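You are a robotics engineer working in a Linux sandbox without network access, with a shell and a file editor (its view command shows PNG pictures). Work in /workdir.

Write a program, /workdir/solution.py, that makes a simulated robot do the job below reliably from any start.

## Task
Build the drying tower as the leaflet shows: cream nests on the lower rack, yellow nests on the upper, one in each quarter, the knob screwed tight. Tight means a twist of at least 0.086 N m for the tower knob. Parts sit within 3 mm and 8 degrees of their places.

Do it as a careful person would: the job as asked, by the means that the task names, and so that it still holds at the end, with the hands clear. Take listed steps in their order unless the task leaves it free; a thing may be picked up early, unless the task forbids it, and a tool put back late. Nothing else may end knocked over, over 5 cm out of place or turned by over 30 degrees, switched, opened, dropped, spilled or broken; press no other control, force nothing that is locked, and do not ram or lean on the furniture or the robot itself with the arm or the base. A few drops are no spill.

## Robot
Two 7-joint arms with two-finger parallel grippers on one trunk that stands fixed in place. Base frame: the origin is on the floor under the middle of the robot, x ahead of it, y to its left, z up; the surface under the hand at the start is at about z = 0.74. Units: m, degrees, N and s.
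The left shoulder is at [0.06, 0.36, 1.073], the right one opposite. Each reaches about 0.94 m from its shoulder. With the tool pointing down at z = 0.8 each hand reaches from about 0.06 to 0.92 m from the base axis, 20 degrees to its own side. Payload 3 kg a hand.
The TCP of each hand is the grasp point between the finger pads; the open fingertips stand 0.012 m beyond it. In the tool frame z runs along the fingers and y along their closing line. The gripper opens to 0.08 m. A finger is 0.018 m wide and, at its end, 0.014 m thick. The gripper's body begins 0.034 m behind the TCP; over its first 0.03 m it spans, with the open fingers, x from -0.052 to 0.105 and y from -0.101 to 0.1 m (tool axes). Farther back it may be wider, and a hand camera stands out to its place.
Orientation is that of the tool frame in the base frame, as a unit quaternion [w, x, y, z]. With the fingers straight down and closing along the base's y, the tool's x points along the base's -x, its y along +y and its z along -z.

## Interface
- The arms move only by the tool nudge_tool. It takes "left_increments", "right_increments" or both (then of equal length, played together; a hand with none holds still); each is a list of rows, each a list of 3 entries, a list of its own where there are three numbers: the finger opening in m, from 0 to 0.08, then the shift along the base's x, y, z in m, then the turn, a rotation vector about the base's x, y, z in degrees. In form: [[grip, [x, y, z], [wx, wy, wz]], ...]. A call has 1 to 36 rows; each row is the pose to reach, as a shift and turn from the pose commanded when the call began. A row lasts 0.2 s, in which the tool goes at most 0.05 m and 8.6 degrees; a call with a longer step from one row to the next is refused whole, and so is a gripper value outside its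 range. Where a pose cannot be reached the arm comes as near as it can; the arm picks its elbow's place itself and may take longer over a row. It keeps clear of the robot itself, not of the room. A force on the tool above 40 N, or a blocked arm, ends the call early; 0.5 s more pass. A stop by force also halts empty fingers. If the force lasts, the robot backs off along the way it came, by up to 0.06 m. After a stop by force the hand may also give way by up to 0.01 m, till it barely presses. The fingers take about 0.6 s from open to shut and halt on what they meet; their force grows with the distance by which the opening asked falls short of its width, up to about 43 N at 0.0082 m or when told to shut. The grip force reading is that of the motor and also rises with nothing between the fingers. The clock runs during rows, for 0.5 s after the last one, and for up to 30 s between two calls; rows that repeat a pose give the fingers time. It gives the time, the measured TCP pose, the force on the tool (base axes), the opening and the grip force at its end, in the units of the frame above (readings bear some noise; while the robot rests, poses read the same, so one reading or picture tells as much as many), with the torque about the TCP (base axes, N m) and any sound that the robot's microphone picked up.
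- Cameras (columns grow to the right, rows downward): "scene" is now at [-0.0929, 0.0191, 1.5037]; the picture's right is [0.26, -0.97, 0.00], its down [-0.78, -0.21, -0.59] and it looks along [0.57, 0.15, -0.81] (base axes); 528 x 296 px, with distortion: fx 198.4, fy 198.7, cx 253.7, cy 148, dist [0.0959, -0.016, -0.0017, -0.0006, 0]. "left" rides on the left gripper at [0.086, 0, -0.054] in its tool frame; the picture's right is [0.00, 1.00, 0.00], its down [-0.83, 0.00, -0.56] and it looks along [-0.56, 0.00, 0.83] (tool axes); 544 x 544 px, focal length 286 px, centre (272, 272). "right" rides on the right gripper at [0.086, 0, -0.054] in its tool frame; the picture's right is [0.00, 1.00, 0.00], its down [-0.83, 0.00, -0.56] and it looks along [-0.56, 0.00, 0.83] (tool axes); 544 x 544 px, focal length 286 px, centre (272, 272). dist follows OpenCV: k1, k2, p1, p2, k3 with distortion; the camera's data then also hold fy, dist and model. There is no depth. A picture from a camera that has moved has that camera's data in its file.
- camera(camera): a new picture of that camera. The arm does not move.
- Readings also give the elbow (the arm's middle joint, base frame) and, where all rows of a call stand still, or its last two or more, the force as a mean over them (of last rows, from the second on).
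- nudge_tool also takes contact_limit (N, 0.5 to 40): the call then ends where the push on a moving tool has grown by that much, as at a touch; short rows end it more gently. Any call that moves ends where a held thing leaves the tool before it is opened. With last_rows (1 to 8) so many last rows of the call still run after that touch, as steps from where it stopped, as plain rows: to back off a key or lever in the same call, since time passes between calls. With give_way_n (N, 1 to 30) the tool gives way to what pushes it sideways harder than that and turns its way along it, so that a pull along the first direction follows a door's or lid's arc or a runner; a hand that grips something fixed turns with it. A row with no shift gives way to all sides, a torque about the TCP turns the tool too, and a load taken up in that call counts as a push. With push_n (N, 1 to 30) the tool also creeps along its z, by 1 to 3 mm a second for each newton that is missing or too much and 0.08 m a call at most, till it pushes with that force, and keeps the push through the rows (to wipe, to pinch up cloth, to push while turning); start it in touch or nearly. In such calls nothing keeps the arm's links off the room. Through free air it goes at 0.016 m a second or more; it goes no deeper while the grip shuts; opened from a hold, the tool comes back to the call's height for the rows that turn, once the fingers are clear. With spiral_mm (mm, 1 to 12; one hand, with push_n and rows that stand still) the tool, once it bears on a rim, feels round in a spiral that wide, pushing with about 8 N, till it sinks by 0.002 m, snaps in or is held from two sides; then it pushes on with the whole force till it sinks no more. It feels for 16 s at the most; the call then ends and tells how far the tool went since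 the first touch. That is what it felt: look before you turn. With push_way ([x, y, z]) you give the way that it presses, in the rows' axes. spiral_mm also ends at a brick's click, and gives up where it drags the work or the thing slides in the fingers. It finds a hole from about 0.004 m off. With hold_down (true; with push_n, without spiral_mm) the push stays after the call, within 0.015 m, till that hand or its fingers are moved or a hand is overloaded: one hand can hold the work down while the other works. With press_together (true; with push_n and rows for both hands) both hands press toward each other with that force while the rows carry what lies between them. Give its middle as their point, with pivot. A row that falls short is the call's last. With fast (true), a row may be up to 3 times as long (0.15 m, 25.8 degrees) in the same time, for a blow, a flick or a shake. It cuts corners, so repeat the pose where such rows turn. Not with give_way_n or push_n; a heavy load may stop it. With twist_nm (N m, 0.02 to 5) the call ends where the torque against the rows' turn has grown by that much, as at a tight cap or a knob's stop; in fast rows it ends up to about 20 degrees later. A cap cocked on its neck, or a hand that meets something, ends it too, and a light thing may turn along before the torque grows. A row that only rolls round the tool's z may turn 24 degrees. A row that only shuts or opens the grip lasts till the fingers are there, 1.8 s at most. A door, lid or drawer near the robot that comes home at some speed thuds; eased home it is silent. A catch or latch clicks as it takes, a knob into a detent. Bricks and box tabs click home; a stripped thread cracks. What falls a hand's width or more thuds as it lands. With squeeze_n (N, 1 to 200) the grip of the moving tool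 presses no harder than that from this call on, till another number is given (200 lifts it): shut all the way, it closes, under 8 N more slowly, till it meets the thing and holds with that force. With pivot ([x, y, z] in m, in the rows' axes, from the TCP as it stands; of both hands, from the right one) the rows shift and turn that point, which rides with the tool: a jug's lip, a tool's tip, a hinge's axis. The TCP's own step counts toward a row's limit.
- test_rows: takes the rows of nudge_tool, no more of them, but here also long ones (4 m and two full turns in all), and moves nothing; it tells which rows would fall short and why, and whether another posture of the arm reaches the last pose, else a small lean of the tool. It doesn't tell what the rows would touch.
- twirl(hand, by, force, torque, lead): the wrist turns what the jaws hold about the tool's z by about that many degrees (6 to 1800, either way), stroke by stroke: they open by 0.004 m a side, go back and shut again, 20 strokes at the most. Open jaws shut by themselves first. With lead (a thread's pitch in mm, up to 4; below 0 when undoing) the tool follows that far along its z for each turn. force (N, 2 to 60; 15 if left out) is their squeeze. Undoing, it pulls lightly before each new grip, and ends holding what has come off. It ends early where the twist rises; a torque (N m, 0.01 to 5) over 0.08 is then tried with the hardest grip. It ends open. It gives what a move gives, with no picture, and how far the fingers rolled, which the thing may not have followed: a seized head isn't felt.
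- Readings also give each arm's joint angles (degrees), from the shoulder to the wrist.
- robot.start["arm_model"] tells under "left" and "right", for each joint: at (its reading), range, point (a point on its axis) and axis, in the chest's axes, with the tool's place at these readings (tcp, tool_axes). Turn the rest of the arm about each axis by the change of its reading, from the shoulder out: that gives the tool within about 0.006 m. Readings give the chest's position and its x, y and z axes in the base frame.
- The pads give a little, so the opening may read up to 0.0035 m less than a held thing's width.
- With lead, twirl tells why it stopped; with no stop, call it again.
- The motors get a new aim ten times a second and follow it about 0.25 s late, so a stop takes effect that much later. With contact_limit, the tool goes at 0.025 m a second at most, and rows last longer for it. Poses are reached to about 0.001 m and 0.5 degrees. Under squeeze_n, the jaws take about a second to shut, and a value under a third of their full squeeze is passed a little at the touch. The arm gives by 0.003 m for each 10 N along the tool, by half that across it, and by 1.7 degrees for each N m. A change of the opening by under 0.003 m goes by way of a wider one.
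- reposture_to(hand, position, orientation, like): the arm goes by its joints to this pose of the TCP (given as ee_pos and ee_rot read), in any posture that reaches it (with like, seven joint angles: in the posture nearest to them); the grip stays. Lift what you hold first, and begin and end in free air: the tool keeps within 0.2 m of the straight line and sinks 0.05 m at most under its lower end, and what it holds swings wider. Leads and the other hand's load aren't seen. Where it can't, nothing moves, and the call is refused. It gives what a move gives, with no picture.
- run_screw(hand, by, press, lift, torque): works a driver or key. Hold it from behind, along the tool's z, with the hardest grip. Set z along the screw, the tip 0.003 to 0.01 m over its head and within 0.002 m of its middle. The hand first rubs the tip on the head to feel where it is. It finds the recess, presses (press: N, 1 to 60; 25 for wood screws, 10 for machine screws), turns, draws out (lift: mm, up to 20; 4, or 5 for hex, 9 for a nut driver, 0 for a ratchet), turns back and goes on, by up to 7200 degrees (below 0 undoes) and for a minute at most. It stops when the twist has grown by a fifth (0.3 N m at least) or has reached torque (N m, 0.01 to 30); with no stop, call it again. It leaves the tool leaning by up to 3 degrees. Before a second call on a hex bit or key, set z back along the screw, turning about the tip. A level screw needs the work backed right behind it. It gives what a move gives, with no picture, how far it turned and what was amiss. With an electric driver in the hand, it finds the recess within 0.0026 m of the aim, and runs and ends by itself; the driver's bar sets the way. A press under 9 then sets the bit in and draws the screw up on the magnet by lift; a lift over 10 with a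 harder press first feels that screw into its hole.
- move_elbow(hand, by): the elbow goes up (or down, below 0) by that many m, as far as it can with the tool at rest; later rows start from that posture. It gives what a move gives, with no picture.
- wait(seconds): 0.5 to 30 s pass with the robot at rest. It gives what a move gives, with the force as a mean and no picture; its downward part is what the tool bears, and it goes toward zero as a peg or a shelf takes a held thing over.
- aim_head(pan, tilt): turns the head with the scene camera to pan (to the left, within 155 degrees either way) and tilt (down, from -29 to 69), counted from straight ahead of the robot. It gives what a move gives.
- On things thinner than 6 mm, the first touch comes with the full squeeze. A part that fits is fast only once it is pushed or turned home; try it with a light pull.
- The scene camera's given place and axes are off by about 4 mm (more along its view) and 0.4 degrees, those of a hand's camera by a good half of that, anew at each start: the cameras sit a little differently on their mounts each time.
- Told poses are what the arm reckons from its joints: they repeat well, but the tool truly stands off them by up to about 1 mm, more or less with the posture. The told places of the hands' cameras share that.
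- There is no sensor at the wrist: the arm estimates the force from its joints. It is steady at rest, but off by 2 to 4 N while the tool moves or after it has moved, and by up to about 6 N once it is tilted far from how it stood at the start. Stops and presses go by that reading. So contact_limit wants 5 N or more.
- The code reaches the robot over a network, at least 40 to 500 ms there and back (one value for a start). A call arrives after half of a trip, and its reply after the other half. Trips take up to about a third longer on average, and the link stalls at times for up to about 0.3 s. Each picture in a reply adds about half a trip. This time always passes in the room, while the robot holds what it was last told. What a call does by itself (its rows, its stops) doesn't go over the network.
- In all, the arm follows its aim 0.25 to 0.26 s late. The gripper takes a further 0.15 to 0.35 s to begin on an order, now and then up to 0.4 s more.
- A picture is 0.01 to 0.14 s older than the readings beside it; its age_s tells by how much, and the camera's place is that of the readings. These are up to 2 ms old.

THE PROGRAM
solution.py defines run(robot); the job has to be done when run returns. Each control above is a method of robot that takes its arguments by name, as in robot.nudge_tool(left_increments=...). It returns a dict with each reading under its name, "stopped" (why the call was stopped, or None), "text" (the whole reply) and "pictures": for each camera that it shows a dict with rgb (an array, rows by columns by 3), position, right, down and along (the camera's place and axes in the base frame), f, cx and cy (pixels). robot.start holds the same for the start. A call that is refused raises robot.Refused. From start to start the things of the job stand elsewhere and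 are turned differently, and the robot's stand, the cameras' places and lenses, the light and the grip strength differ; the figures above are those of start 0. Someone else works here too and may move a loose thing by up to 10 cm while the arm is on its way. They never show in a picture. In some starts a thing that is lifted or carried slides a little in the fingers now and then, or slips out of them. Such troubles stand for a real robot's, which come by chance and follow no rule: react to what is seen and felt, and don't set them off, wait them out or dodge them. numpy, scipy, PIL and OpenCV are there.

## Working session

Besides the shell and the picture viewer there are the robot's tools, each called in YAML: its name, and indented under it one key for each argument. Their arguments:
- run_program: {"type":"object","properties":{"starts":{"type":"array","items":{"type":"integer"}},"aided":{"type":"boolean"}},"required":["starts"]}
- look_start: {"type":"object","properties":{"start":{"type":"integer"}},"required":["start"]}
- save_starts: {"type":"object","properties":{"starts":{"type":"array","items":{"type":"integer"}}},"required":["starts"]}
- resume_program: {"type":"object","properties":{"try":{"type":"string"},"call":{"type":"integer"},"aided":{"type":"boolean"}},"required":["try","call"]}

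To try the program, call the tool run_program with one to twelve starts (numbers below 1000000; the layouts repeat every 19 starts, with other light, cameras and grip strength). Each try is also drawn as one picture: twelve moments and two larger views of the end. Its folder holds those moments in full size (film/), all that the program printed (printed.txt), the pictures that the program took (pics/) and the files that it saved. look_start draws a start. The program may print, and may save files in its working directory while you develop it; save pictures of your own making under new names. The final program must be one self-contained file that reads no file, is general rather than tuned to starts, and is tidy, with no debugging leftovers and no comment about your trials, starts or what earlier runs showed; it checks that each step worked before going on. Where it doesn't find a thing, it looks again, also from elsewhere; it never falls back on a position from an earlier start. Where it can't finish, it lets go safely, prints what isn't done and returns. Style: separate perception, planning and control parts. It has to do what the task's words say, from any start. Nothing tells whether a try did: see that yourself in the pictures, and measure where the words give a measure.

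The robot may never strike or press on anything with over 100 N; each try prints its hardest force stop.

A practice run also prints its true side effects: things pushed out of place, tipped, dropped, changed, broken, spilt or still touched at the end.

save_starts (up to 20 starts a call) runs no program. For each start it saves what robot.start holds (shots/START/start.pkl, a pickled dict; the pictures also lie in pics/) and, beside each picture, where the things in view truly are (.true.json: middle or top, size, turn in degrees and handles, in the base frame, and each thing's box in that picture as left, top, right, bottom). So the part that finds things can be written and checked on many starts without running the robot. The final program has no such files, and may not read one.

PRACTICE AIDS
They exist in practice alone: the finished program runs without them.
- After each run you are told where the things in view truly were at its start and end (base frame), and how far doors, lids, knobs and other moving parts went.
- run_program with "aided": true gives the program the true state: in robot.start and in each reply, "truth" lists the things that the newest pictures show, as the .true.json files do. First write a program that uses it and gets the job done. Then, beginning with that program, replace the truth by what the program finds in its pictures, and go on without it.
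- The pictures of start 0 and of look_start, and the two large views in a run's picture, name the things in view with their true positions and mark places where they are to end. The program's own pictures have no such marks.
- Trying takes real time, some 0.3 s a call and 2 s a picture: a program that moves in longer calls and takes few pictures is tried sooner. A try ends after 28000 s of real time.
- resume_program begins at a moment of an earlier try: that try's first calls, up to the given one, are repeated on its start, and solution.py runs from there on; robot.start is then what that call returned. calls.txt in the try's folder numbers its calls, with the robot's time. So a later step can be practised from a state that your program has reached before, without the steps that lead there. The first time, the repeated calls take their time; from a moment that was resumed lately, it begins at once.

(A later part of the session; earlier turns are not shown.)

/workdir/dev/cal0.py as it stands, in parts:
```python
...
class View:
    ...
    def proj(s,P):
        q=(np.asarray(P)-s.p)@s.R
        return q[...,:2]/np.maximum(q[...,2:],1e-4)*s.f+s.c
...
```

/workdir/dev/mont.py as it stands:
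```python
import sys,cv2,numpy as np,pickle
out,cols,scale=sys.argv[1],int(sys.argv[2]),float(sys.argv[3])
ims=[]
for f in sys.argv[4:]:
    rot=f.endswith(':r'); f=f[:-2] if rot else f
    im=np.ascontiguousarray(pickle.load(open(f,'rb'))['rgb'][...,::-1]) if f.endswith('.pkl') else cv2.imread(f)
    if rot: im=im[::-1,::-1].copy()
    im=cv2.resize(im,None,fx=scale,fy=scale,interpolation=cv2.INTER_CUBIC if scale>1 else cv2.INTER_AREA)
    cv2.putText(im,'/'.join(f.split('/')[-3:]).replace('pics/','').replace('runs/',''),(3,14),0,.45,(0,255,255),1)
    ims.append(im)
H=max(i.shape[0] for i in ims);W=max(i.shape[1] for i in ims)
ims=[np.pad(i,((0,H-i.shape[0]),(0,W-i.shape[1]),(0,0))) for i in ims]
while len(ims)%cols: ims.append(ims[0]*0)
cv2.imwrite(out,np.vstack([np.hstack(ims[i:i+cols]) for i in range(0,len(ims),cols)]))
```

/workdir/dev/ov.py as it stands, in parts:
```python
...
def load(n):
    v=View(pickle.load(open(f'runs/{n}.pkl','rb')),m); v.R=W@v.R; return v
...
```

View /tmp/m1.png

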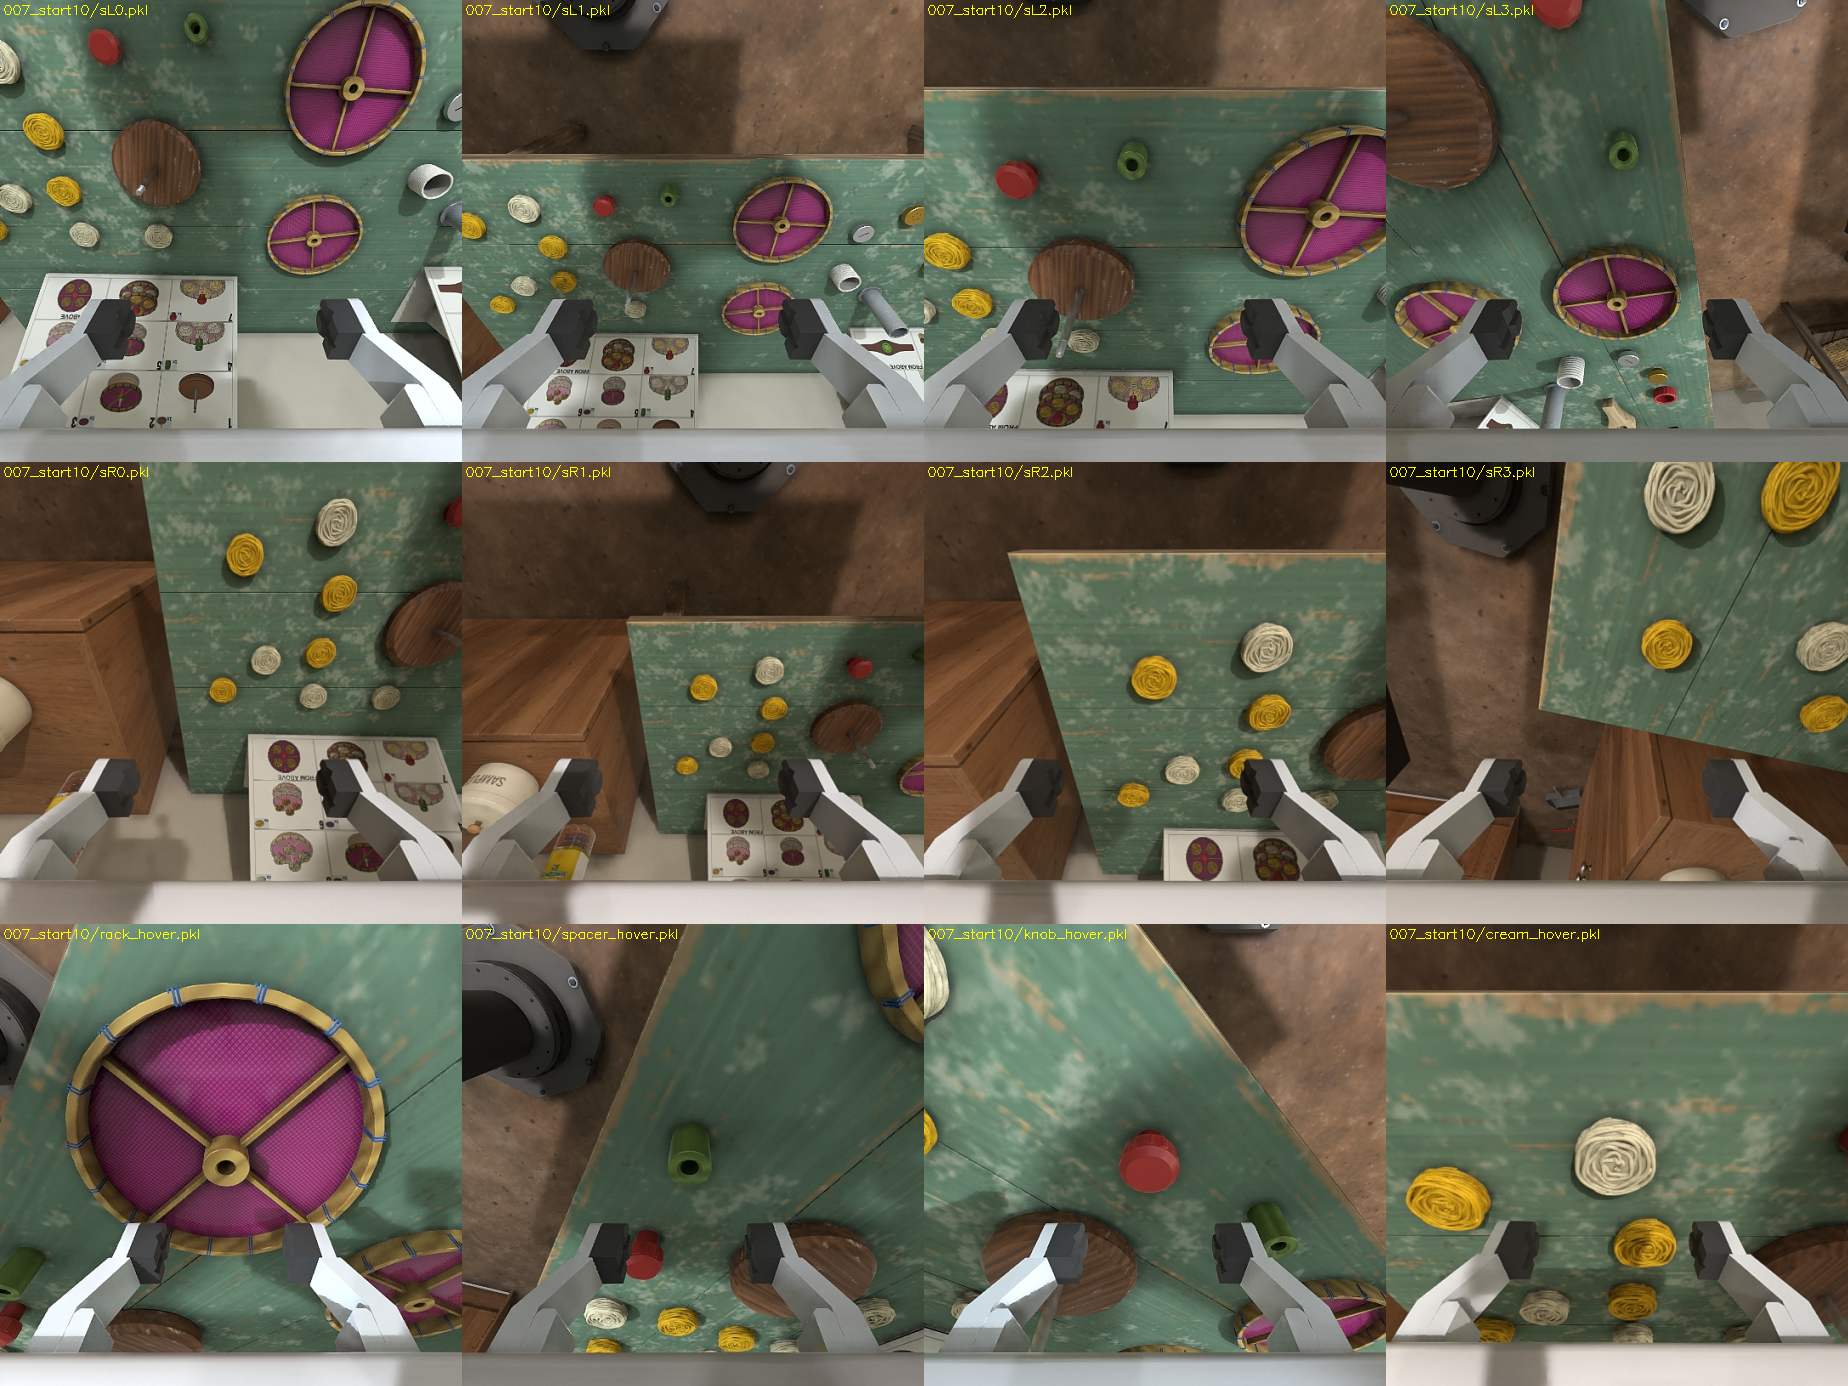

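```bash
cd /workdir; ls runs/004_start0/*.pkl | xargs -n1 basename | tr '\n' ' '; ls runs/005_start0/*.pkl | xargs -n1 basename | tr '\n' ' '; python3 dev/mont.py /tmp/m1.png 4 0.85 runs/007_start10/{rack,spacer,knob,cream}_held1.pkl runs/007_start10/foot_{hover,held}.pkl runs/007_start10/{rack,cream}_down.pkl runs/007_start27/{foot_hover,yellow_hover,yellow_held1,spacer_held1}.pkl
```

```text
cream0_held.pkl cream0_in.pkl cream0_over.pkl cream1_held.pkl cream1_in.pkl cream1_over.pkl cream2_held.pkl cream2_in.pkl cream2_over.pkl cream3_held.pkl cream3_in.pkl cream3_over.pkl rack0_done.pkl rack0_held.pkl rack0_in.pkl rack0_over.pkl rack1_done.pkl rack1_held.pkl rack1_in.pkl rack1_over.pkl spacer_done.pkl spacer_held.pkl spacer_in.pkl spacer_over.pkl in.pkl knob_held.pkl over.pkl r0.pkl r1.pkl r2.pkl rin.pkl 
```

View /tmp/m1.png

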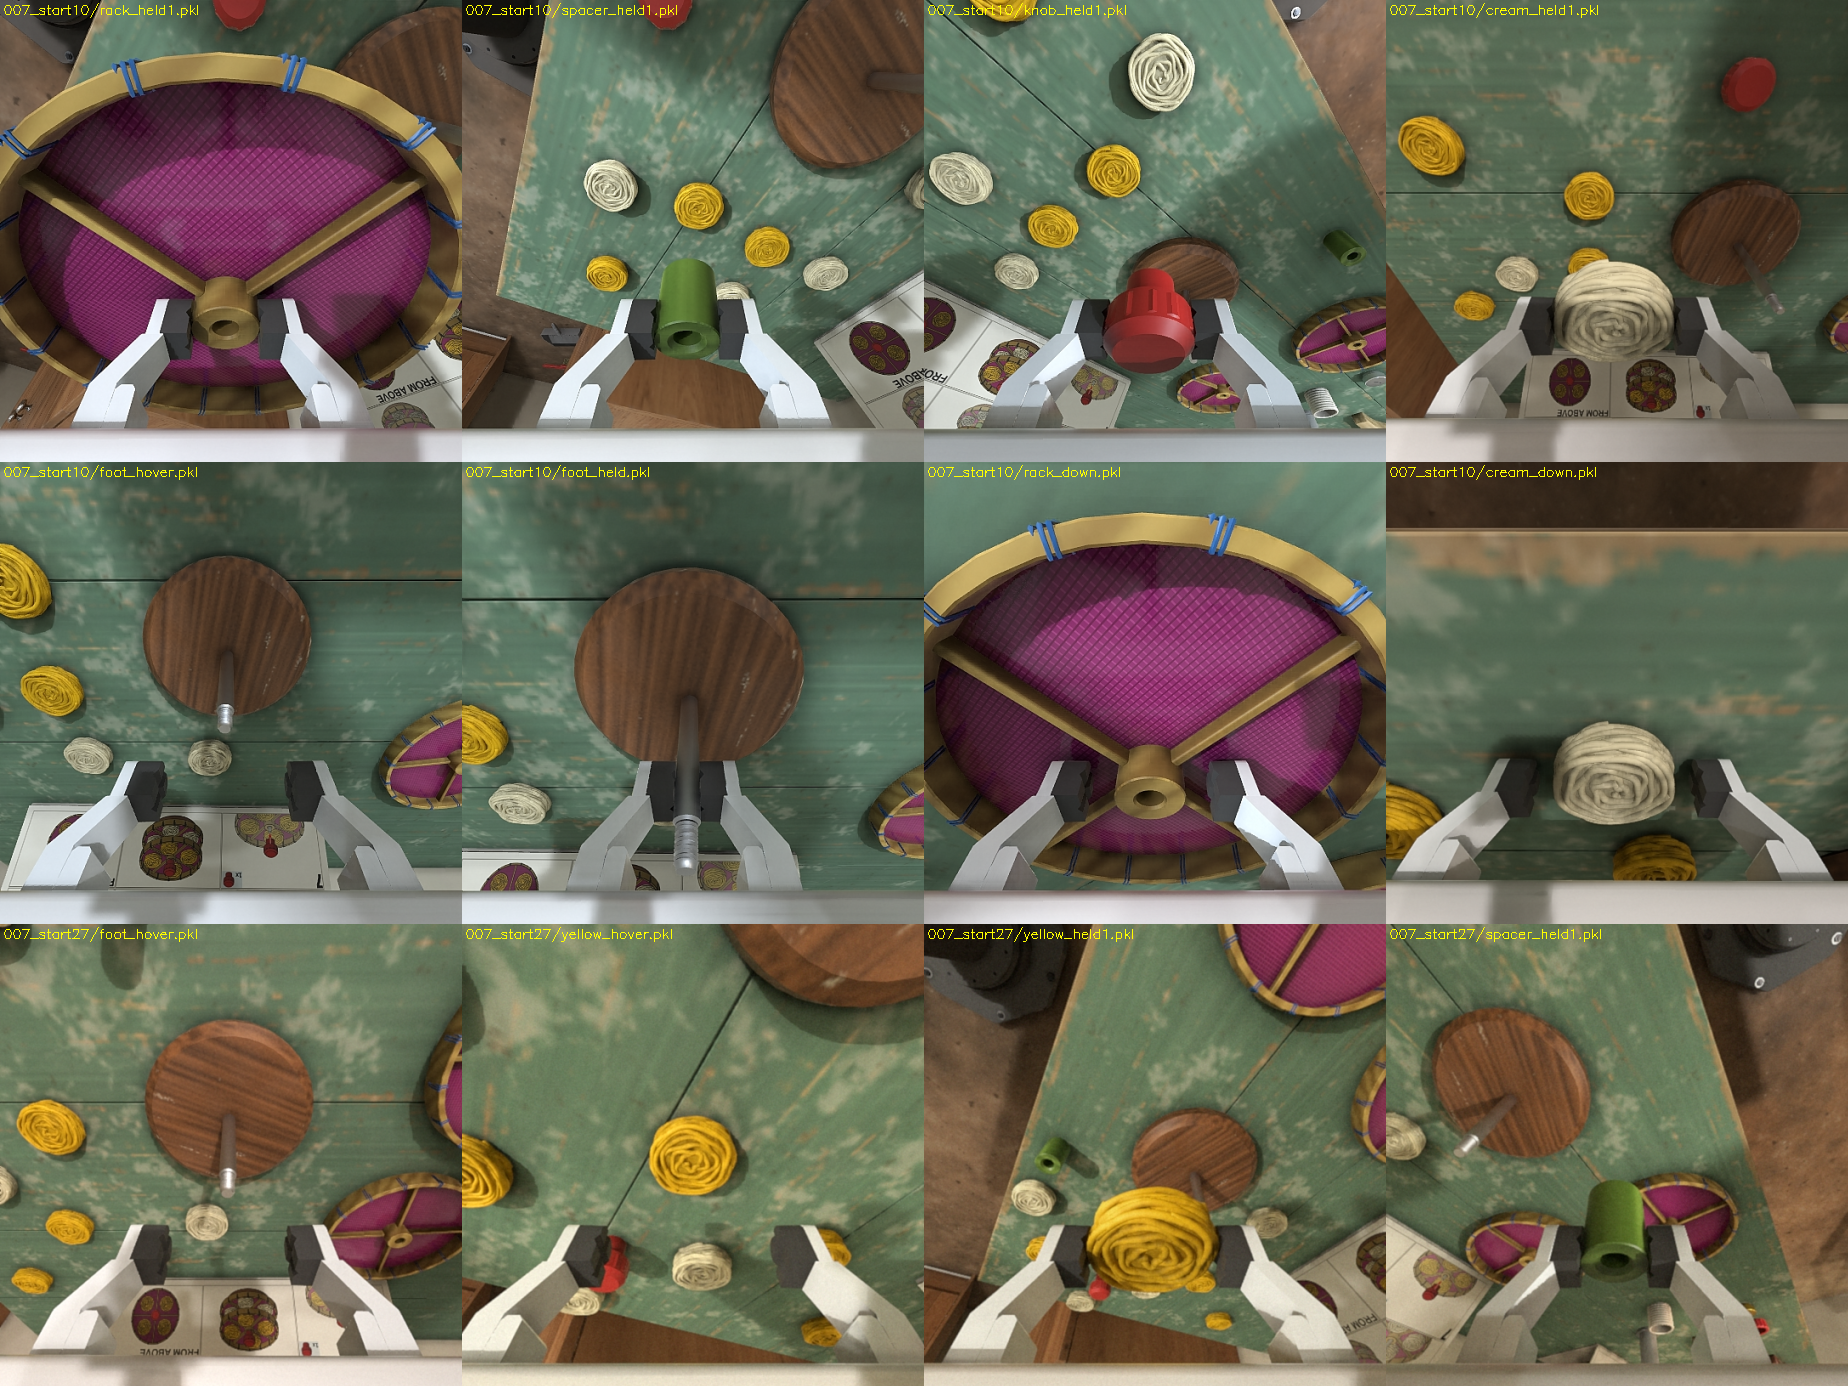

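```bash
cd /workdir; python3 - <<'E'
import pickle,cv2,numpy as np
p=pickle.load(open('runs/003_start0/above.pkl','rb'))
im=np.ascontiguousarray(p['rgb'][...,::-1])
cv2.imwrite('/tmp/m1.png',cv2.resize(im,None,fx=2,fy=2,interpolation=cv2.INTER_CUBIC))
print({k:v for k,v in p.items() if k!='rgb'})
for s in range(19):
    d=pickle.load(open(f'shots/{s}/start.pkl','rb'))
    print(s,d['left_ee_pos'],d['left_ee_rot'],d['right_ee_pos'],d['right_ee_rot'],d['left_joint angles'][6],d['right_joint angles'][6])
E
```

```text
{'position': array([0.6388, 0.0198, 0.8935]), 'right': array([ 6.e-04,  1.e+00, -4.e-03]), 'down': array([0.5734, 0.0029, 0.8193]), 'along': array([ 0.8193, -0.0028, -0.5734]), 'f': 286.5, 'cx': 272.0, 'cy': 272.0, 'age_s': 0.042, 'reading': {'stopped': None, 'text': 'taken', 'taken': ''}}
0 [0.4393, 0.274, 1.0682] [-0.004, 0.002, 1.0, 0.002] [0.6413, -0.2706, 1.0119] [0.0, 0.0, 1.0, 0.0] 9.7 9.3
1 [0.4103, 0.337, 1.0159] [0.0, 0.001, 1.0, 0.0] [0.6102, -0.1401, 1.017] [0.0, 0.001, 1.0, 0.001] 1.3 22.6
2 [0.4975, 0.2235, 1.0297] [0.001, 0.0, 1.0, -0.001] [0.4976, -0.2964, 1.0621] [0.0, 0.0, 1.0, 0.0] 15.8 6.9
3 [0.5119, 0.227, 1.0381] [0.0, 0.0, 1.0, 0.0] [0.5112, -0.2329, 1.0526] [0.0, 0.001, 1.0, 0.0] 15.3 14.4
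4 [0.5378, 0.4099, 1.0334] [0.0, 0.0, 1.0, 0.0] [0.648, -0.1219, 1.0155] [0.001, 0.0, 1.0, 0.0] -6.1 23.2
5 [0.5704, 0.3209, 0.9873] [0.0, 0.0, 1.0, 0.0] [0.6633, -0.2052, 1.0281] [0.0, 0.0, 1.0, 0.0] 4.4 15.4
6 [0.5363, 0.1798, 1.0127] [0.0, 0.0, 1.0, 0.0] [0.6235, -0.226, 1.0468] [0.0, 0.0, 1.0, 0.0] 20.5 13.8
7 [0.504, 0.1285, 1.0452] [0.0, -0.001, 1.0, 0.001] [0.4956, -0.3686, 1.0096] [0.0, 0.0, 1.0, 0.0] 27.1 -1.5
8 [0.5959, 0.1158, 1.0762] [0.0, 0.0, 1.0, 0.0] [0.5914, -0.2971, 1.0053] [0.0, 0.0, 1.0, 0.0] 24.9 6.8
9 [0.4855, 0.2172, 1.0097] [0.0, 0.0, 1.0, 0.0] [0.5101, -0.2335, 1.063] [0.0, -0.001, 1.0, 0.0] 16.8 14.2
10 [0.4101, 0.363, 0.9974] [0.0, 0.0, 1.0, 0.0] [0.5978, -0.1001, 1.07] [0.0, 0.0, 1.0, 0.0] -2.9 26.4
11 [0.5726, 0.233, 0.9882] [0.0, 0.003, 1.0, 0.002] [0.5101, -0.1845, 1.0231] [0.0, -0.001, 1.0, 0.0] 14.1 20.4
12 [0.479, 0.1912, 1.0637] [0.0, 0.0, 1.0, 0.0] [0.5002, -0.1928, 1.0835] [0.001, -0.001, 1.0, 0.0] 19.5 19.1
13 [0.5288, 0.191, 0.9903] [0.0, 0.0, 1.0, -0.001] [0.4667, -0.2362, 1.0876] [0.0, 0.0, 1.0, 0.0] 19.5 14.4
14 [0.4427, 0.3126, 1.0793] [0.0, 0.001, 1.0, 0.0] [0.4813, -0.0617, 1.0322] [0.0, 0.001, 1.0, 0.0] 5.5 35.2
15 [0.5819, 0.2531, 1.0224] [0.0, 0.0, 1.0, 0.0] [0.615, -0.1905, 1.0163] [0.0, 0.0, 1.0, 0.0] 11.6 17.6
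16 [0.6637, 0.1336, 0.9891] [0.0, 0.0, 1.0, 0.0] [0.4512, -0.2957, 1.0288] [0.0, 0.0, 1.0, 0.0] 21.7 7.5
17 [0.5569, 0.3306, 1.0586] [0.0, -0.001, 1.0, 0.0] [0.6509, -0.2563, 1.0512] [0.0, 0.0, 1.0, 0.0] 3.0 10.6
18 [0.579, 0.3537, 1.0524] [0.001, 0.0, 1.0, 0.001] [0.6678, -0.1865, 0.9981] [0.0, 0.0, 1.0, 0.0] 0.8 17.2
```

View /tmp/m1.png

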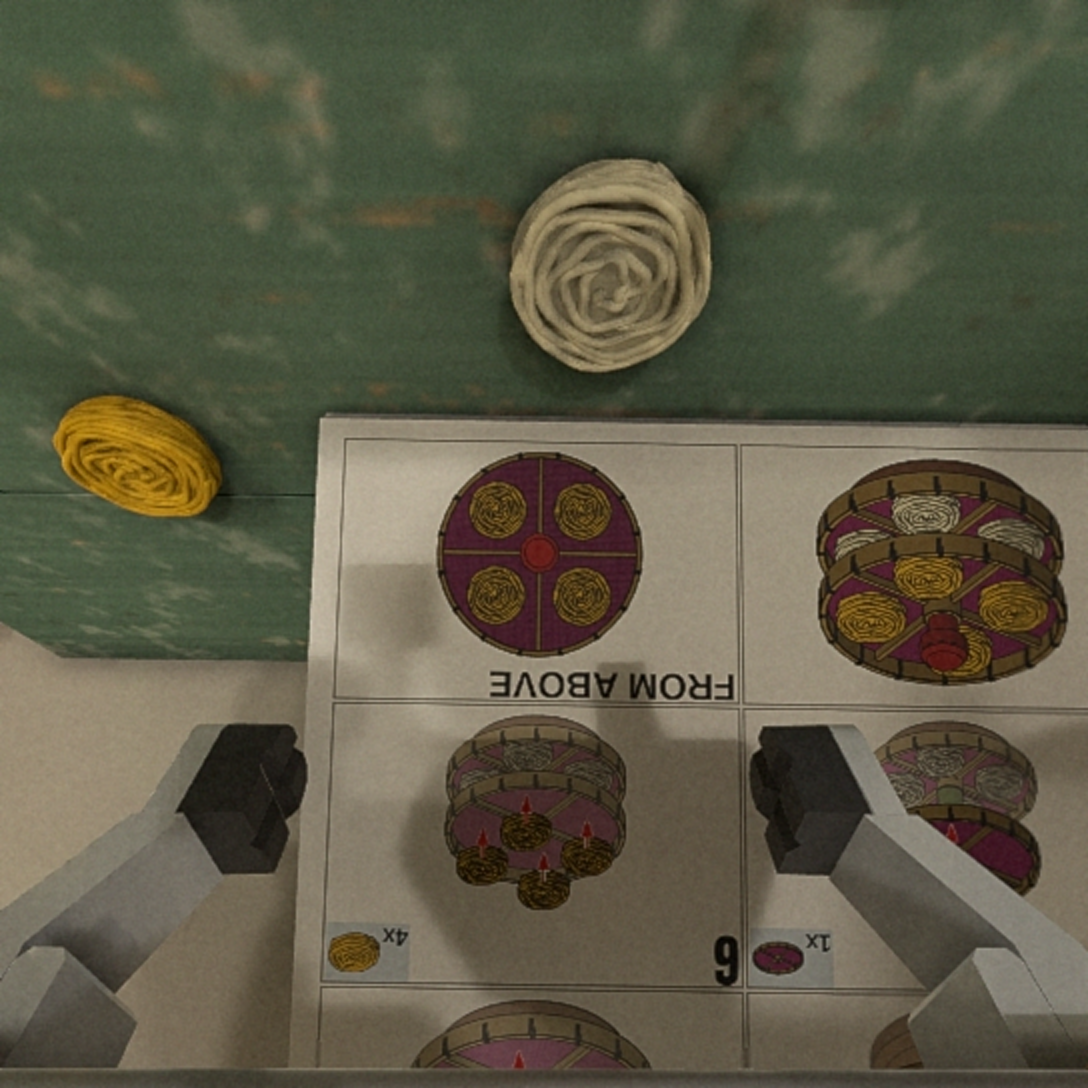

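```bash
cd /workdir; cat > /tmp/a.py <<'E'
import pickle,cv2,numpy as np
from scipy.optimize import least_squares
p=pickle.load(open('runs/003_start0/above.pkl','rb'))
im=cv2.resize(p['rgb'][220:335,212:327].astype(np.float32),None,fx=8,fy=8,interpolation=cv2.INTER_CUBIC)
b=cv2.GaussianBlur(im,(0,0),3)+3
g=np.log(b[...,1]/b[...,2])
m=(g>.35).astype(np.uint8); m=cv2.morphologyEx(m,cv2.MORPH_OPEN,cv2.getStructuringElement(cv2.MORPH_ELLIPSE,(61,61)))
n,l,st,c=cv2.connectedComponentsWithStats(m); print(st[1:],c[1:])
c=c[1:][st[1:,4]>20000]; mid=c.mean(0); print(mid,np.linalg.norm(c-mid,axis=1))
for name,mask in(('outer',b.sum(2)<.7*np.median(b[:40,:40].sum(2))),('mag',g<-.1)):
    mm=cv2.morphologyEx(mask.astype(np.uint8),cv2.MORPH_CLOSE,np.ones((5,5)))
    R=[]
    for a in np.radians(np.arange(0,360,5)):
        r=np.arange(340,440); v=mm[(mid[1]+r*np.sin(a)).astype(int).clip(0,919),(mid[0]+r*np.cos(a)).astype(int).clip(0,919)]
        if v.any(): R.append(r[v>0].max())
    print(name,np.median(R))
E
python3 /tmp/a.py
cat > dev/stats.py <<'E'
import pickle,cv2,numpy as np,glob,json,sys
sys.path.insert(0,'dev')
from cal0 import View
import matplotlib; matplotlib.use('Agg'); import matplotlib.pyplot as plt
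E
python3 dev/stats.py; python3 -c "
import json
for t in json.load(open('/workdir/shots/10/pics/000_scene.true.json'))['things']: print(t['name'],t['centre'],t['size'])"
```

```text
[[  177   163   238   235 42873]
 [  518   169   233   235 42278]
 [  169   501   238   241 44433]
 [  511   506   238   240 44412]] [[295.93018916 279.91801367]
 [634.57204693 285.36049482]
 [288.01465127 620.30826188]
 [630.63354499 625.24995497]]
[462.28760809 452.70918133] [239.85741276 240.18224486 241.78609405 241.06155446]
outer 413.0
mag 379.0
tower foot [0.628, 0.185, 0.796] [0.14, 0.14, 0.111]
pink mesh rack [0.518, 0.468, 0.75] [0.18, 0.18, 0.02]
cream steamed nest [0.488, -0.002, 0.748] [0.051, 0.051, 0.016]
cream steamed nest [0.764, 0.02, 0.748] [0.051, 0.051, 0.016]
cream steamed nest [0.687, -0.078, 0.748] [0.051, 0.051, 0.016]
cream steamed nest [0.768, 0.163, 0.748] [0.051, 0.051, 0.016]
pink mesh rack [0.772, 0.464, 0.75] [0.18, 0.18, 0.02]
yellow steamed nest [0.576, 0.023, 0.748] [0.051, 0.051, 0.016]
yellow steamed nest [0.524, -0.12, 0.748] [0.051, 0.051, 0.016]
yellow steamed nest [0.673, 0.016, 0.748] [0.051, 0.051, 0.016]
yellow steamed nest [0.751, -0.155, 0.748] [0.051, 0.051, 0.016]
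bamboo spacer [0.457, 0.263, 0.757] [0.026, 0.026, 0.034]
tower knob [0.475, 0.15, 0.757] [0.034, 0.034, 0.034]
slotted ribbon die [0.54, 0.63, 0.747] [0.038, 0.038, 0.015]
ribbed sleeve [0.65, 0.63, 0.759] [0.046, 0.046, 0.038]
brass noodle die [0.5, 0.71, 0.747] [0.038, 0.038, 0.015]Traceback (most recent call last):
  File "/workdir/dev/stats.py", line 4, in <module>
    import matplotlib; matplotlib.use('Agg'); import matplotlib.pyplot as plt
    ^^^^^^^^^^^^^^^^^
ModuleNotFoundError: No module named 'matplotlib'
```

```bash
cd /workdir; cat > dev/stats.py <<'E'
import pickle,cv2,numpy as np,glob,json,sys
sys.path.insert(0,'dev')
from cal0 import View
def sil(v,c,r,z0,z1):
    a=np.linspace(0,2*np.pi,40); P=np.concatenate([np.c_[c[0]+r*np.cos(a),c[1]+r*np.sin(a),np.full(40,z)] for z in(z0,z1)])
    m=np.zeros((544,544),np.uint8)
    if ((P-v.p)@v.R)[:,2].min()<.02: return m>0
    cv2.fillConvexPoly(m,cv2.convexHull(v.proj(P).round().astype(np.int32).clip(-3000,3000)),1); return m>0
def feats(rgb):
    f=np.log(cv2.GaussianBlur(rgb.astype(np.float32),(0,0),1.0)+3)
    return np.dstack([f[...,0]-f[...,1],f[...,2]-f[...,1],f[...,1]])
sets=[]
for s in range(19):
    d=pickle.load(open(f'shots/{s}/start.pkl','rb'))
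    for h in('left','right'):
        p=d['pictures'][h]; p['truth']=json.load(open(f'shots/{s}/pics/000_{h}.true.json'))['things']; sets.append((f'{s}{h[0]}',[p]))
for s in (5,10,15,23,27,33):
    for h in 'LR': sets.append((f'r{s}{h}',[pickle.load(open(f'runs/007_start{s}/s{h}{k}.pkl','rb')) for k in range(6)]))
S={k:[] for k in('table','cream','yellow','spacer','knob','foot','mesh','rim')}
for name,ps in sets:
    loc={k:[] for k in S}
    for p in ps:
        v=View(p);F=feats(v.rgb);ok=np.ones((544,544),bool);ok[335:]=0
        occ=np.zeros((544,544),bool);L=[]
        for t in p['truth']:
            n=t['name'];c=t['centre'];r=t['size'][0]/2;h=t['size'][2]
            if 'foot' in n: h=.024; occ|=sil(v,c,.012,.76,.86)
            k=[k for k,w in(('cream','cream st'),('yellow','yellow st'),('spacer','bamboo spacer'),('knob','tower knob'),('foot','tower foot'),('mesh','pink mesh')) if w in n]
            if k: L.append((k[0],c,r,h))
        tab=np.zeros((544,544),bool)
        for k,c,r,h in L:
            if k=='mesh':
                m=sil(v,c,.072,.75,.751)&ok
                g=F[...,1]>-.1
                loc['mesh'].append(F[m&g]);loc['rim'].append(F[cv2.erode((sil(v,c,.086,.75,.751)&ok&~g).astype(np.uint8),np.ones((3,3)))>0])
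            else:
                loc[k].append(F[sil(v,c,r-.007,.74+h*.6,.74+h-.002)&ok&~occ])
            tab|=sil(v,c,r+.05,.74,.741)
        for k,c,r,h in L: tab&=~sil(v,c,r+.008,.735,.745+h)
        loc['table'].append(F[tab&ok&~occ])
    loc={k:np.concatenate(x) if x else np.zeros((0,3)) for k,x in loc.items()}
    if len(loc['table'])<500: continue
    ref=np.median(loc['table'],0)
    print(name,ref.round(2),' '.join(f'{k}{(np.median(x,0)-ref).round(2)}' for k,x in loc.items() if len(x)>20 and k in('cream','spacer','foot')))
    for k,x in loc.items():
        if len(x)>20: S[k].append((x-ref)[np.random.randint(len(x),size=1500 if k=='table' else 400)])
S={k:np.concatenate(x) for k,x in S.items()}
col=dict(table=(0,160,0),cream=(255,255,255),yellow=(0,255,255),spacer=(0,255,120),knob=(0,0,255),foot=(40,90,170),mesh=(255,0,255),rim=(255,200,0))
im=np.zeros((900,1500,3),np.uint8)
for k,x in S.items():
    print(k,np.percentile(x,[2,16,50,84,98],axis=0).T.round(2).tolist())
    u=((x[:,0]+.4)*330).astype(int).clip(0,899);w=((1.3-x[:,1])*280).astype(int).clip(0,899);im[w,u]=col[k]
    u=(900+(x[:,0]+.3)*500).astype(int).clip(900,1499);w=((1.5-x[:,2])*280).astype(int).clip(0,899)
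    if k in('table','cream','rim'): im[w,u]=col[k]
for a in np.arange(0,2.1,.5): cv2.putText(im,str(a),(int((a+.4)*330),890),0,.5,(200,200,200)); cv2.line(im,(int((a+.4)*330),0),(int((a+.4)*330),900),(50,50,50))
for b in np.arange(-1.5,1.3,.5): cv2.putText(im,str(b),(0,int((1.3-b)*280)),0,.5,(200,200,200)); cv2.line(im,(0,int((1.3-b)*280)),(900,int((1.3-b)*280)),(50,50,50))
cv2.imwrite('/tmp/m1.png',im)
E
python3 dev/stats.py | cut -c1-170
```

```text
0l [-0.14 -0.29  4.57] cream[ 0.24 -0.    0.43] spacer[-0.   -0.46 -0.27] foot[ 0.56 -0.17 -0.38]
0r [-0.16 -0.28  4.38] cream[ 0.25 -0.02  0.24]
1l [-0.12 -0.25  4.47] cream[ 0.25 -0.03  0.4 ] foot[ 0.57 -0.17 -0.46]
1r [-0.12 -0.26  4.55] cream[ 0.25 -0.02  0.29] foot[ 0.53 -0.1  -0.28]
2l [-0.18 -0.22  4.68] spacer[-0.02 -0.51 -0.08] foot[ 0.56 -0.16 -0.4 ]
2r [-0.15 -0.23  4.62] cream[ 0.24 -0.01  0.34] foot[ 0.55 -0.16 -0.47]
3l [-0.16 -0.28  4.73] cream[0.23 0.02 0.52] spacer[-0.05 -0.54 -0.37] foot[ 0.56 -0.16 -0.32]
3r [-0.09 -0.32  4.9 ] cream[ 0.24 -0.02  0.3 ] foot[ 0.55 -0.16 -0.44]
4l [-0.17 -0.31  4.43] cream[0.24 0.04 0.7 ] foot[ 0.57 -0.14 -0.1 ]
4r [-0.18 -0.26  4.8 ] cream[ 0.24 -0.01  0.3 ] foot[ 0.56 -0.15 -0.43]
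5l [-0.14 -0.33  4.68] spacer[-0.04 -0.53  0.19] foot[ 0.54 -0.12 -0.13]
5r [-0.2  -0.26  4.86] cream[ 0.24 -0.02  0.33] foot[ 0.54 -0.15 -0.48]
6l [-0.19 -0.29  4.6 ] cream[0.23 0.03 0.49] spacer[-0.05 -0.55  0.14] foot[ 0.57 -0.16 -0.41]
6r [-0.18 -0.27  4.67] cream[ 0.24 -0.    0.33] spacer[-0.03 -0.48 -0.45] foot[ 0.56 -0.16 -0.46]
7l [-0.24 -0.18  4.6 ] cream[ 0.25 -0.01  0.39] spacer[-0.03 -0.49 -0.12] foot[ 0.57 -0.17 -0.47]
7r [-0.18 -0.21  4.69] cream[ 0.24 -0.02  0.28] foot[ 0.55 -0.16 -0.47]
8l [-0.21 -0.25  4.53] cream[ 0.25 -0.01  0.41] spacer[-0.02 -0.47  0.02] foot[ 0.57 -0.18 -0.44]
8r [-0.24 -0.21  4.6 ] cream[ 0.25 -0.02  0.31] foot[ 0.55 -0.15 -0.46]
9l [-0.13 -0.3   4.64] cream[0.24 0.01 0.42] spacer[-0.01 -0.57 -0.65] foot[ 0.57 -0.18 -0.39]
9r [-0.1  -0.31  4.68] cream[ 0.23 -0.01  0.35] foot[ 0.56 -0.16 -0.44]
10l [-0.23 -0.2   4.53] spacer[-0.03 -0.48 -0.25] foot[ 0.55 -0.13 -0.4 ]
10r [-0.16 -0.23  4.64] cream[ 0.24 -0.02  0.33] foot[ 0.55 -0.17 -0.76]
11l [-0.14 -0.28  4.34] cream[0.24 0.01 0.64] foot[ 0.57 -0.14 -0.15]
11r [-0.19 -0.26  4.55] cream[ 0.25 -0.03  0.28] foot[ 0.55 -0.16 -0.41]
12l [-0.2  -0.15  4.57] cream[0.24 0.01 0.55] spacer[-0.05 -0.54  0.09] foot[ 0.57 -0.15 -0.34]
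12r [-0.15 -0.2   4.8 ] cream[ 0.24 -0.01  0.35] spacer[-0.04 -0.52 -0.48] foot[ 0.56 -0.16 -0.44]
13l [-0.14 -0.29  4.53] cream[ 0.24 -0.01  0.39] foot[ 0.57 -0.17 -0.38]
13r [-0.09 -0.29  4.4 ] cream[ 0.24 -0.02  0.35] spacer[-0.04 -0.56 -0.58] foot[ 0.56 -0.17 -0.41]
14l [-0.14 -0.26  4.65] cream[0.24 0.01 0.44] spacer[-0.01 -0.49 -0.36] foot[ 0.56 -0.16 -0.51]
14r [-0.17 -0.22  4.7 ] cream[ 0.24 -0.    0.36] spacer[-0.03 -0.62 -0.58] foot[ 0.55 -0.16 -0.53]
15l [-0.16 -0.26  4.56] cream[ 0.26 -0.04  0.29] spacer[-0.03 -0.52 -0.02] foot[ 0.56 -0.16 -0.33]
15r [-0.15 -0.24  4.75] cream[ 0.24 -0.01  0.34] spacer[-0.04 -0.59 -0.52] foot[ 0.55 -0.15 -0.48]
16l [-0.22 -0.22  4.49] foot[ 0.57 -0.17 -0.39]
16r [-0.22 -0.21  4.8 ] cream[ 0.24 -0.01  0.34] spacer[-0.06 -0.54 -0.23] foot[ 0.54 -0.15 -0.48]
17l [-0.19 -0.22  4.24] cream[0.25 0.02 0.59] spacer[-0.03 -0.53  0.05] foot[ 0.58 -0.17 -0.28]
17r [-0.2  -0.19  4.6 ] cream[ 0.25 -0.02  0.35] spacer[-0.03 -0.49 -0.23] foot[ 0.56 -0.16 -0.48]
18l [-0.16 -0.28  4.38] foot[ 0.57 -0.14 -0.1 ]
18r [-0.12 -0.29  4.8 ] cream[ 0.24 -0.01  0.32] foot[ 0.56 -0.22 -0.77]
r5L [-0.13 -0.34  4.6 ] cream[0.23 0.04 0.71] spacer[-0.04 -0.51  0.21] foot[ 0.54 -0.13 -0.12]
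r5R [-0.2  -0.26  4.84] cream[ 0.24 -0.01  0.35] spacer[-0.04 -0.52 -0.29] foot[ 0.54 -0.15 -0.42]
r10L [-0.23 -0.2   4.48] cream[0.25 0.02 0.69] spacer[-0.01 -0.45 -0.29] foot[ 0.55 -0.13 -0.37]
r10R [-0.17 -0.23  4.65] cream[ 0.25 -0.01  0.32] foot[ 0.57 -0.18 -0.74]
r15L [-0.16 -0.27  4.56] cream[ 0.25 -0.03  0.32] spacer[-0.04 -0.51  0.18] foot[ 0.55 -0.14 -0.22]
r15R [-0.15 -0.24  4.71] cream[ 0.24 -0.01  0.34] spacer[-0.04 -0.58 -0.32] foot[ 0.56 -0.16 -0.57]
r23L [-0.23 -0.22  4.37] cream[0.24 0.03 0.65] spacer[-0.03 -0.47  0.22] foot[ 0.57 -0.14 -0.23]
r23R [-0.22 -0.22  4.64] cream[ 0.24 -0.01  0.33] spacer[-0.04 -0.48 -0.19] foot[ 0.56 -0.17 -0.46]
r27L [-0.11 -0.3   4.53] cream[0.22 0.03 0.63] spacer[-0.07 -0.56  0.12] foot[ 0.55 -0.14 -0.16]
r27R [-0.13 -0.31  4.84] cream[0.22 0.01 0.36] spacer[-0.04 -0.53 -0.48] foot[ 0.55 -0.16 -0.44]
r33L [-0.22 -0.26  4.47] cream[0.23 0.02 0.63] spacer[-0.02 -0.53 -0.31] foot[ 0.55 -0.14 -0.35]
r33R [-0.18 -0.25  4.65] cream[ 0.24 -0.01  0.33] spacer[-0.   -0.61 -0.69] foot[ 0.56 -0.17 -0.59]
table [[-0.04, -0.02, -0.0, 0.07, 0.4], [-0.09, -0.03, 0.0, 0.02, 0.05], [-0.53, -0.18, 0.0, 0.16, 0.39]]
cream [[0.22, 0.23, 0.24, 0.25, 0.27], [-0.08, -0.03, -0.0, 0.02, 0.05], [0.0, 0.24, 0.39, 0.59, 0.77]]
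yellow [[0.41, 0.43, 0.45, 0.48, 0.51], [-1.83, -1.57, -1.39, -1.23, -1.05], [-0.2, 0.05, 0.2, 0.42, 0.58]]
spacer [[-0.24, -0.09, -0.04, -0.0, 0.03], [-1.11, -0.75, -0.52, -0.42, -0.26], [-1.87, -1.06, -0.21, 0.16, 0.38]]
knob [[0.93, 1.21, 1.3, 1.36, 1.41], [-0.01, 0.07, 0.11, 0.14, 0.2], [-1.21, -0.95, -0.7, -0.54, -0.13]]
foot [[0.43, 0.53, 0.56, 0.58, 0.6], [-0.24, -0.19, -0.16, -0.11, 0.01], [-0.82, -0.58, -0.41, -0.2, 0.04]]
mesh [[0.75, 0.88, 1.0, 1.11, 1.24], [0.26, 0.52, 0.65, 0.77, 0.89], [-1.41, -1.05, -0.83, -0.61, -0.42]]
rim [[0.35, 0.39, 0.43, 0.5, 0.59], [-0.56, -0.39, -0.28, -0.16, -0.02], [-1.19, -0.64, -0.22, 0.09, 0.34]]
```

View /tmp/m1.png

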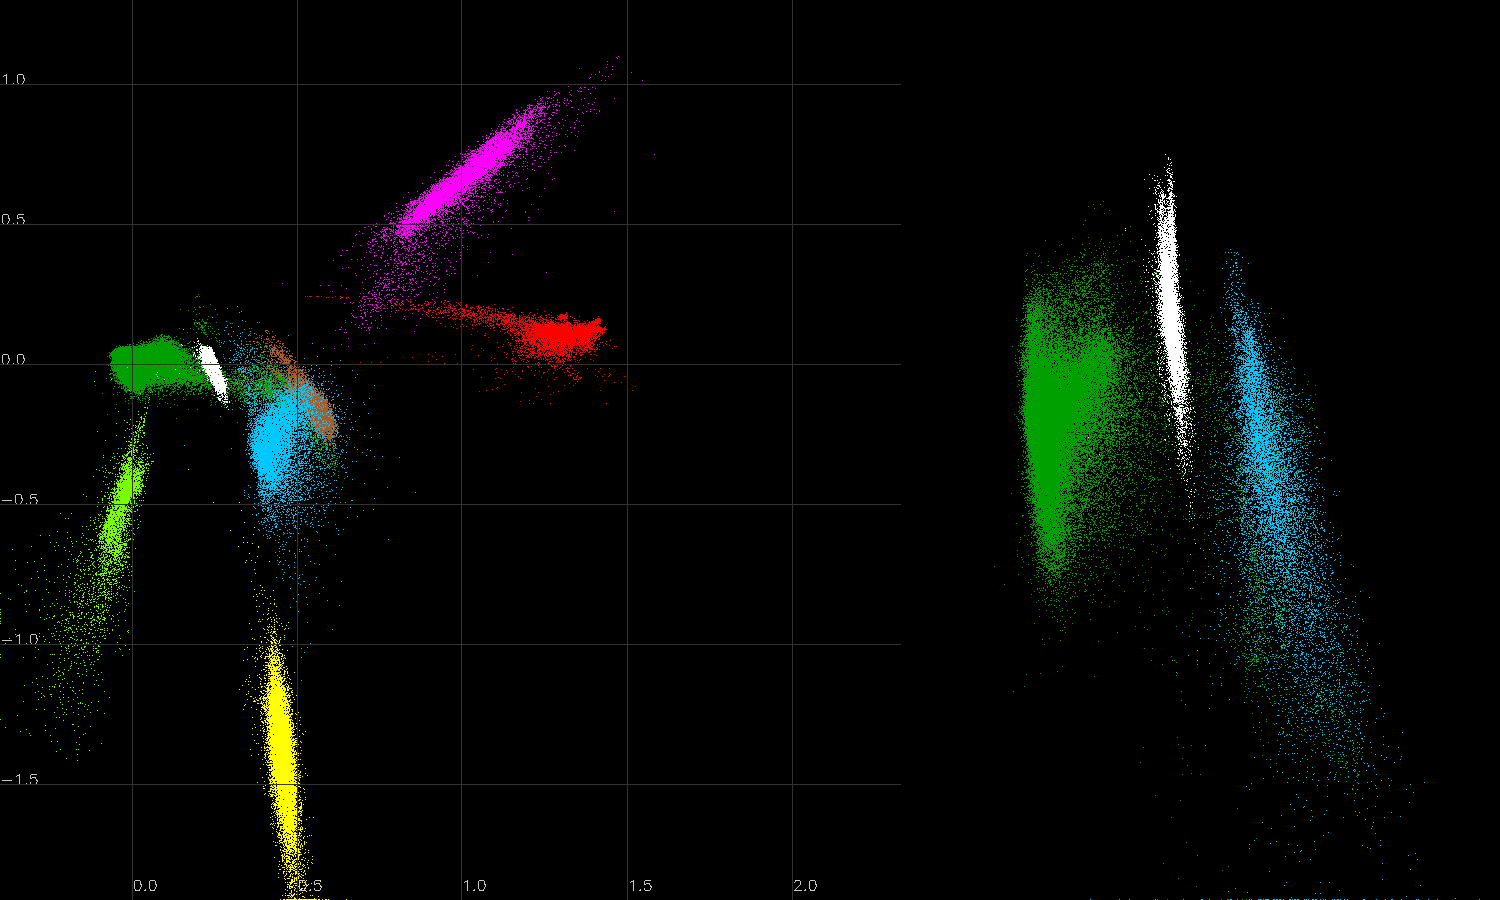

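```bash
cd /workdir; python3 - <<'E'
import json,numpy as np
names={}
for s in range(19):
    T={}
    for c in('scene','left','right'):
        for t in json.load(open(f'shots/{s}/pics/000_{c}.true.json'))['things']: T[(t['name'],tuple(t['centre']))]=t
    T=list(T.values())
    job=[t for t in T if any(w in t['name'] for w in('tower','pink','steamed','bamboo'))]
    oth=[t for t in T if t not in job]
    for t in oth: names.setdefault(t['name'],[]).append((t['size'],t['centre']))
    F=[t for t in job if 'foot' in t['name']][0]['centre']
    gaps=[(np.hypot(*(np.array(a['centre'][:2])-b['centre'][:2]))-a['size'][0]/2-b['size'][0]/2) for a in job for b in job if a is not b]
    near=sorted((round(np.hypot(*(np.array(a['centre'][:2])-F[:2])),3),a['name'].split()[0][:2]+a['name'].split()[-1][:2]) for a in job if 'foot' not in a['name'])[:4]
    print(s,len(job),F[:2],'mingap %.3f'%min(gaps),[(float(a),b) for a,b in near])
for k,v in names.items(): print(k,len(v),v[0][0],np.min([c for _,c in v],0),np.max([c for _,c in v],0))
E
python3 dev/mont.py /tmp/m1.png 3 1.1 runs/007_start{5,10,15,23,27,33}/sL3.pkl
```

```text
0 13 [0.574, 0.09] mingap 0.041 [(0.144, 'crne'), (0.149, 'basp'), (0.157, 'crne'), (0.181, 'crne')]
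1 13 [0.474, 0.124] mingap 0.042 [(0.14, 'tokn'), (0.151, 'yene'), (0.177, 'basp'), (0.199, 'crne')]
2 13 [0.652, -0.061] mingap 0.022 [(0.15, 'crne'), (0.183, 'yene'), (0.191, 'tokn'), (0.205, 'basp')]
3 13 [0.567, -0.051] mingap 0.043 [(0.173, 'yene'), (0.189, 'crne'), (0.192, 'crne'), (0.209, 'tokn')]
4 13 [0.652, 0.088] mingap 0.027 [(0.156, 'crne'), (0.184, 'crne'), (0.206, 'crne'), (0.223, 'yene')]
5 13 [0.789, 0.085] mingap 0.029 [(0.145, 'yene'), (0.162, 'basp'), (0.174, 'crne'), (0.236, 'yene')]
6 13 [0.679, -0.023] mingap 0.029 [(0.125, 'yene'), (0.14, 'basp'), (0.161, 'yene'), (0.194, 'crne')]
7 13 [0.642, -0.087] mingap 0.032 [(0.181, 'crne'), (0.185, 'crne'), (0.199, 'crne'), (0.199, 'yene')]
8 13 [0.63, 0.0] mingap 0.036 [(0.147, 'crne'), (0.153, 'basp'), (0.162, 'yene'), (0.202, 'crne')]
9 13 [0.548, 0.047] mingap 0.034 [(0.135, 'yene'), (0.141, 'crne'), (0.15, 'basp'), (0.167, 'yene')]
10 13 [0.628, 0.185] mingap 0.040 [(0.142, 'crne'), (0.157, 'tokn'), (0.17, 'yene'), (0.175, 'yene')]
11 13 [0.55, 0.063] mingap 0.035 [(0.135, 'yene'), (0.145, 'crne'), (0.16, 'basp'), (0.18, 'tokn')]
12 13 [0.569, 0.068] mingap 0.028 [(0.16, 'basp'), (0.226, 'tokn'), (0.228, 'yene'), (0.229, 'pira')]
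13 13 [0.51, 0.04] mingap 0.036 [(0.158, 'crne'), (0.167, 'tokn'), (0.17, 'yene'), (0.182, 'yene')]
14 13 [0.592, 0.154] mingap 0.037 [(0.133, 'yene'), (0.156, 'tokn'), (0.163, 'basp'), (0.164, 'yene')]
15 13 [0.726, 0.096] mingap 0.028 [(0.136, 'crne'), (0.15, 'basp'), (0.167, 'crne'), (0.184, 'yene')]
16 13 [0.618, -0.036] mingap 0.032 [(0.127, 'yene'), (0.156, 'basp'), (0.157, 'tokn'), (0.189, 'yene')]
17 13 [0.727, 0.018] mingap 0.022 [(0.139, 'basp'), (0.158, 'crne'), (0.161, 'yene'), (0.195, 'crne')]
18 13 [0.544, 0.092] mingap 0.041 [(0.171, 'yene'), (0.176, 'crne'), (0.193, 'tokn'), (0.205, 'basp')]
sunflower oil bottle 3 [0.08, 0.08, 0.273] [ 0.808 -0.5    0.936] [ 0.858 -0.45   0.936]
lid 4 [0.132, 0.132, 0.044] [ 0.638 -0.75   0.888] [ 0.808 -0.45   1.067]
sample tin 1 [0.126, 0.126, 0.08] [ 0.638 -0.6    0.84 ] [ 0.638 -0.6    0.84 ]
slotted ribbon die 14 [0.038, 0.038, 0.015] [0.39  0.43  0.747] [0.59  0.63  0.747]
ribbed sleeve 14 [0.046, 0.046, 0.038] [0.5   0.43  0.759] [0.7   0.63  0.759]
pipe barrel 1 [0.052, 0.052, 0.104] [0.62  0.52  0.792] [0.62  0.52  0.792]
brass noodle die 4 [0.038, 0.038, 0.015] [0.45  0.56  0.747] [0.55  0.71  0.747]
leaflet 5 [0.42, 0.193, 0.265] [ 0.828 -0.012  0.873] [0.956 0.1   0.873]
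```

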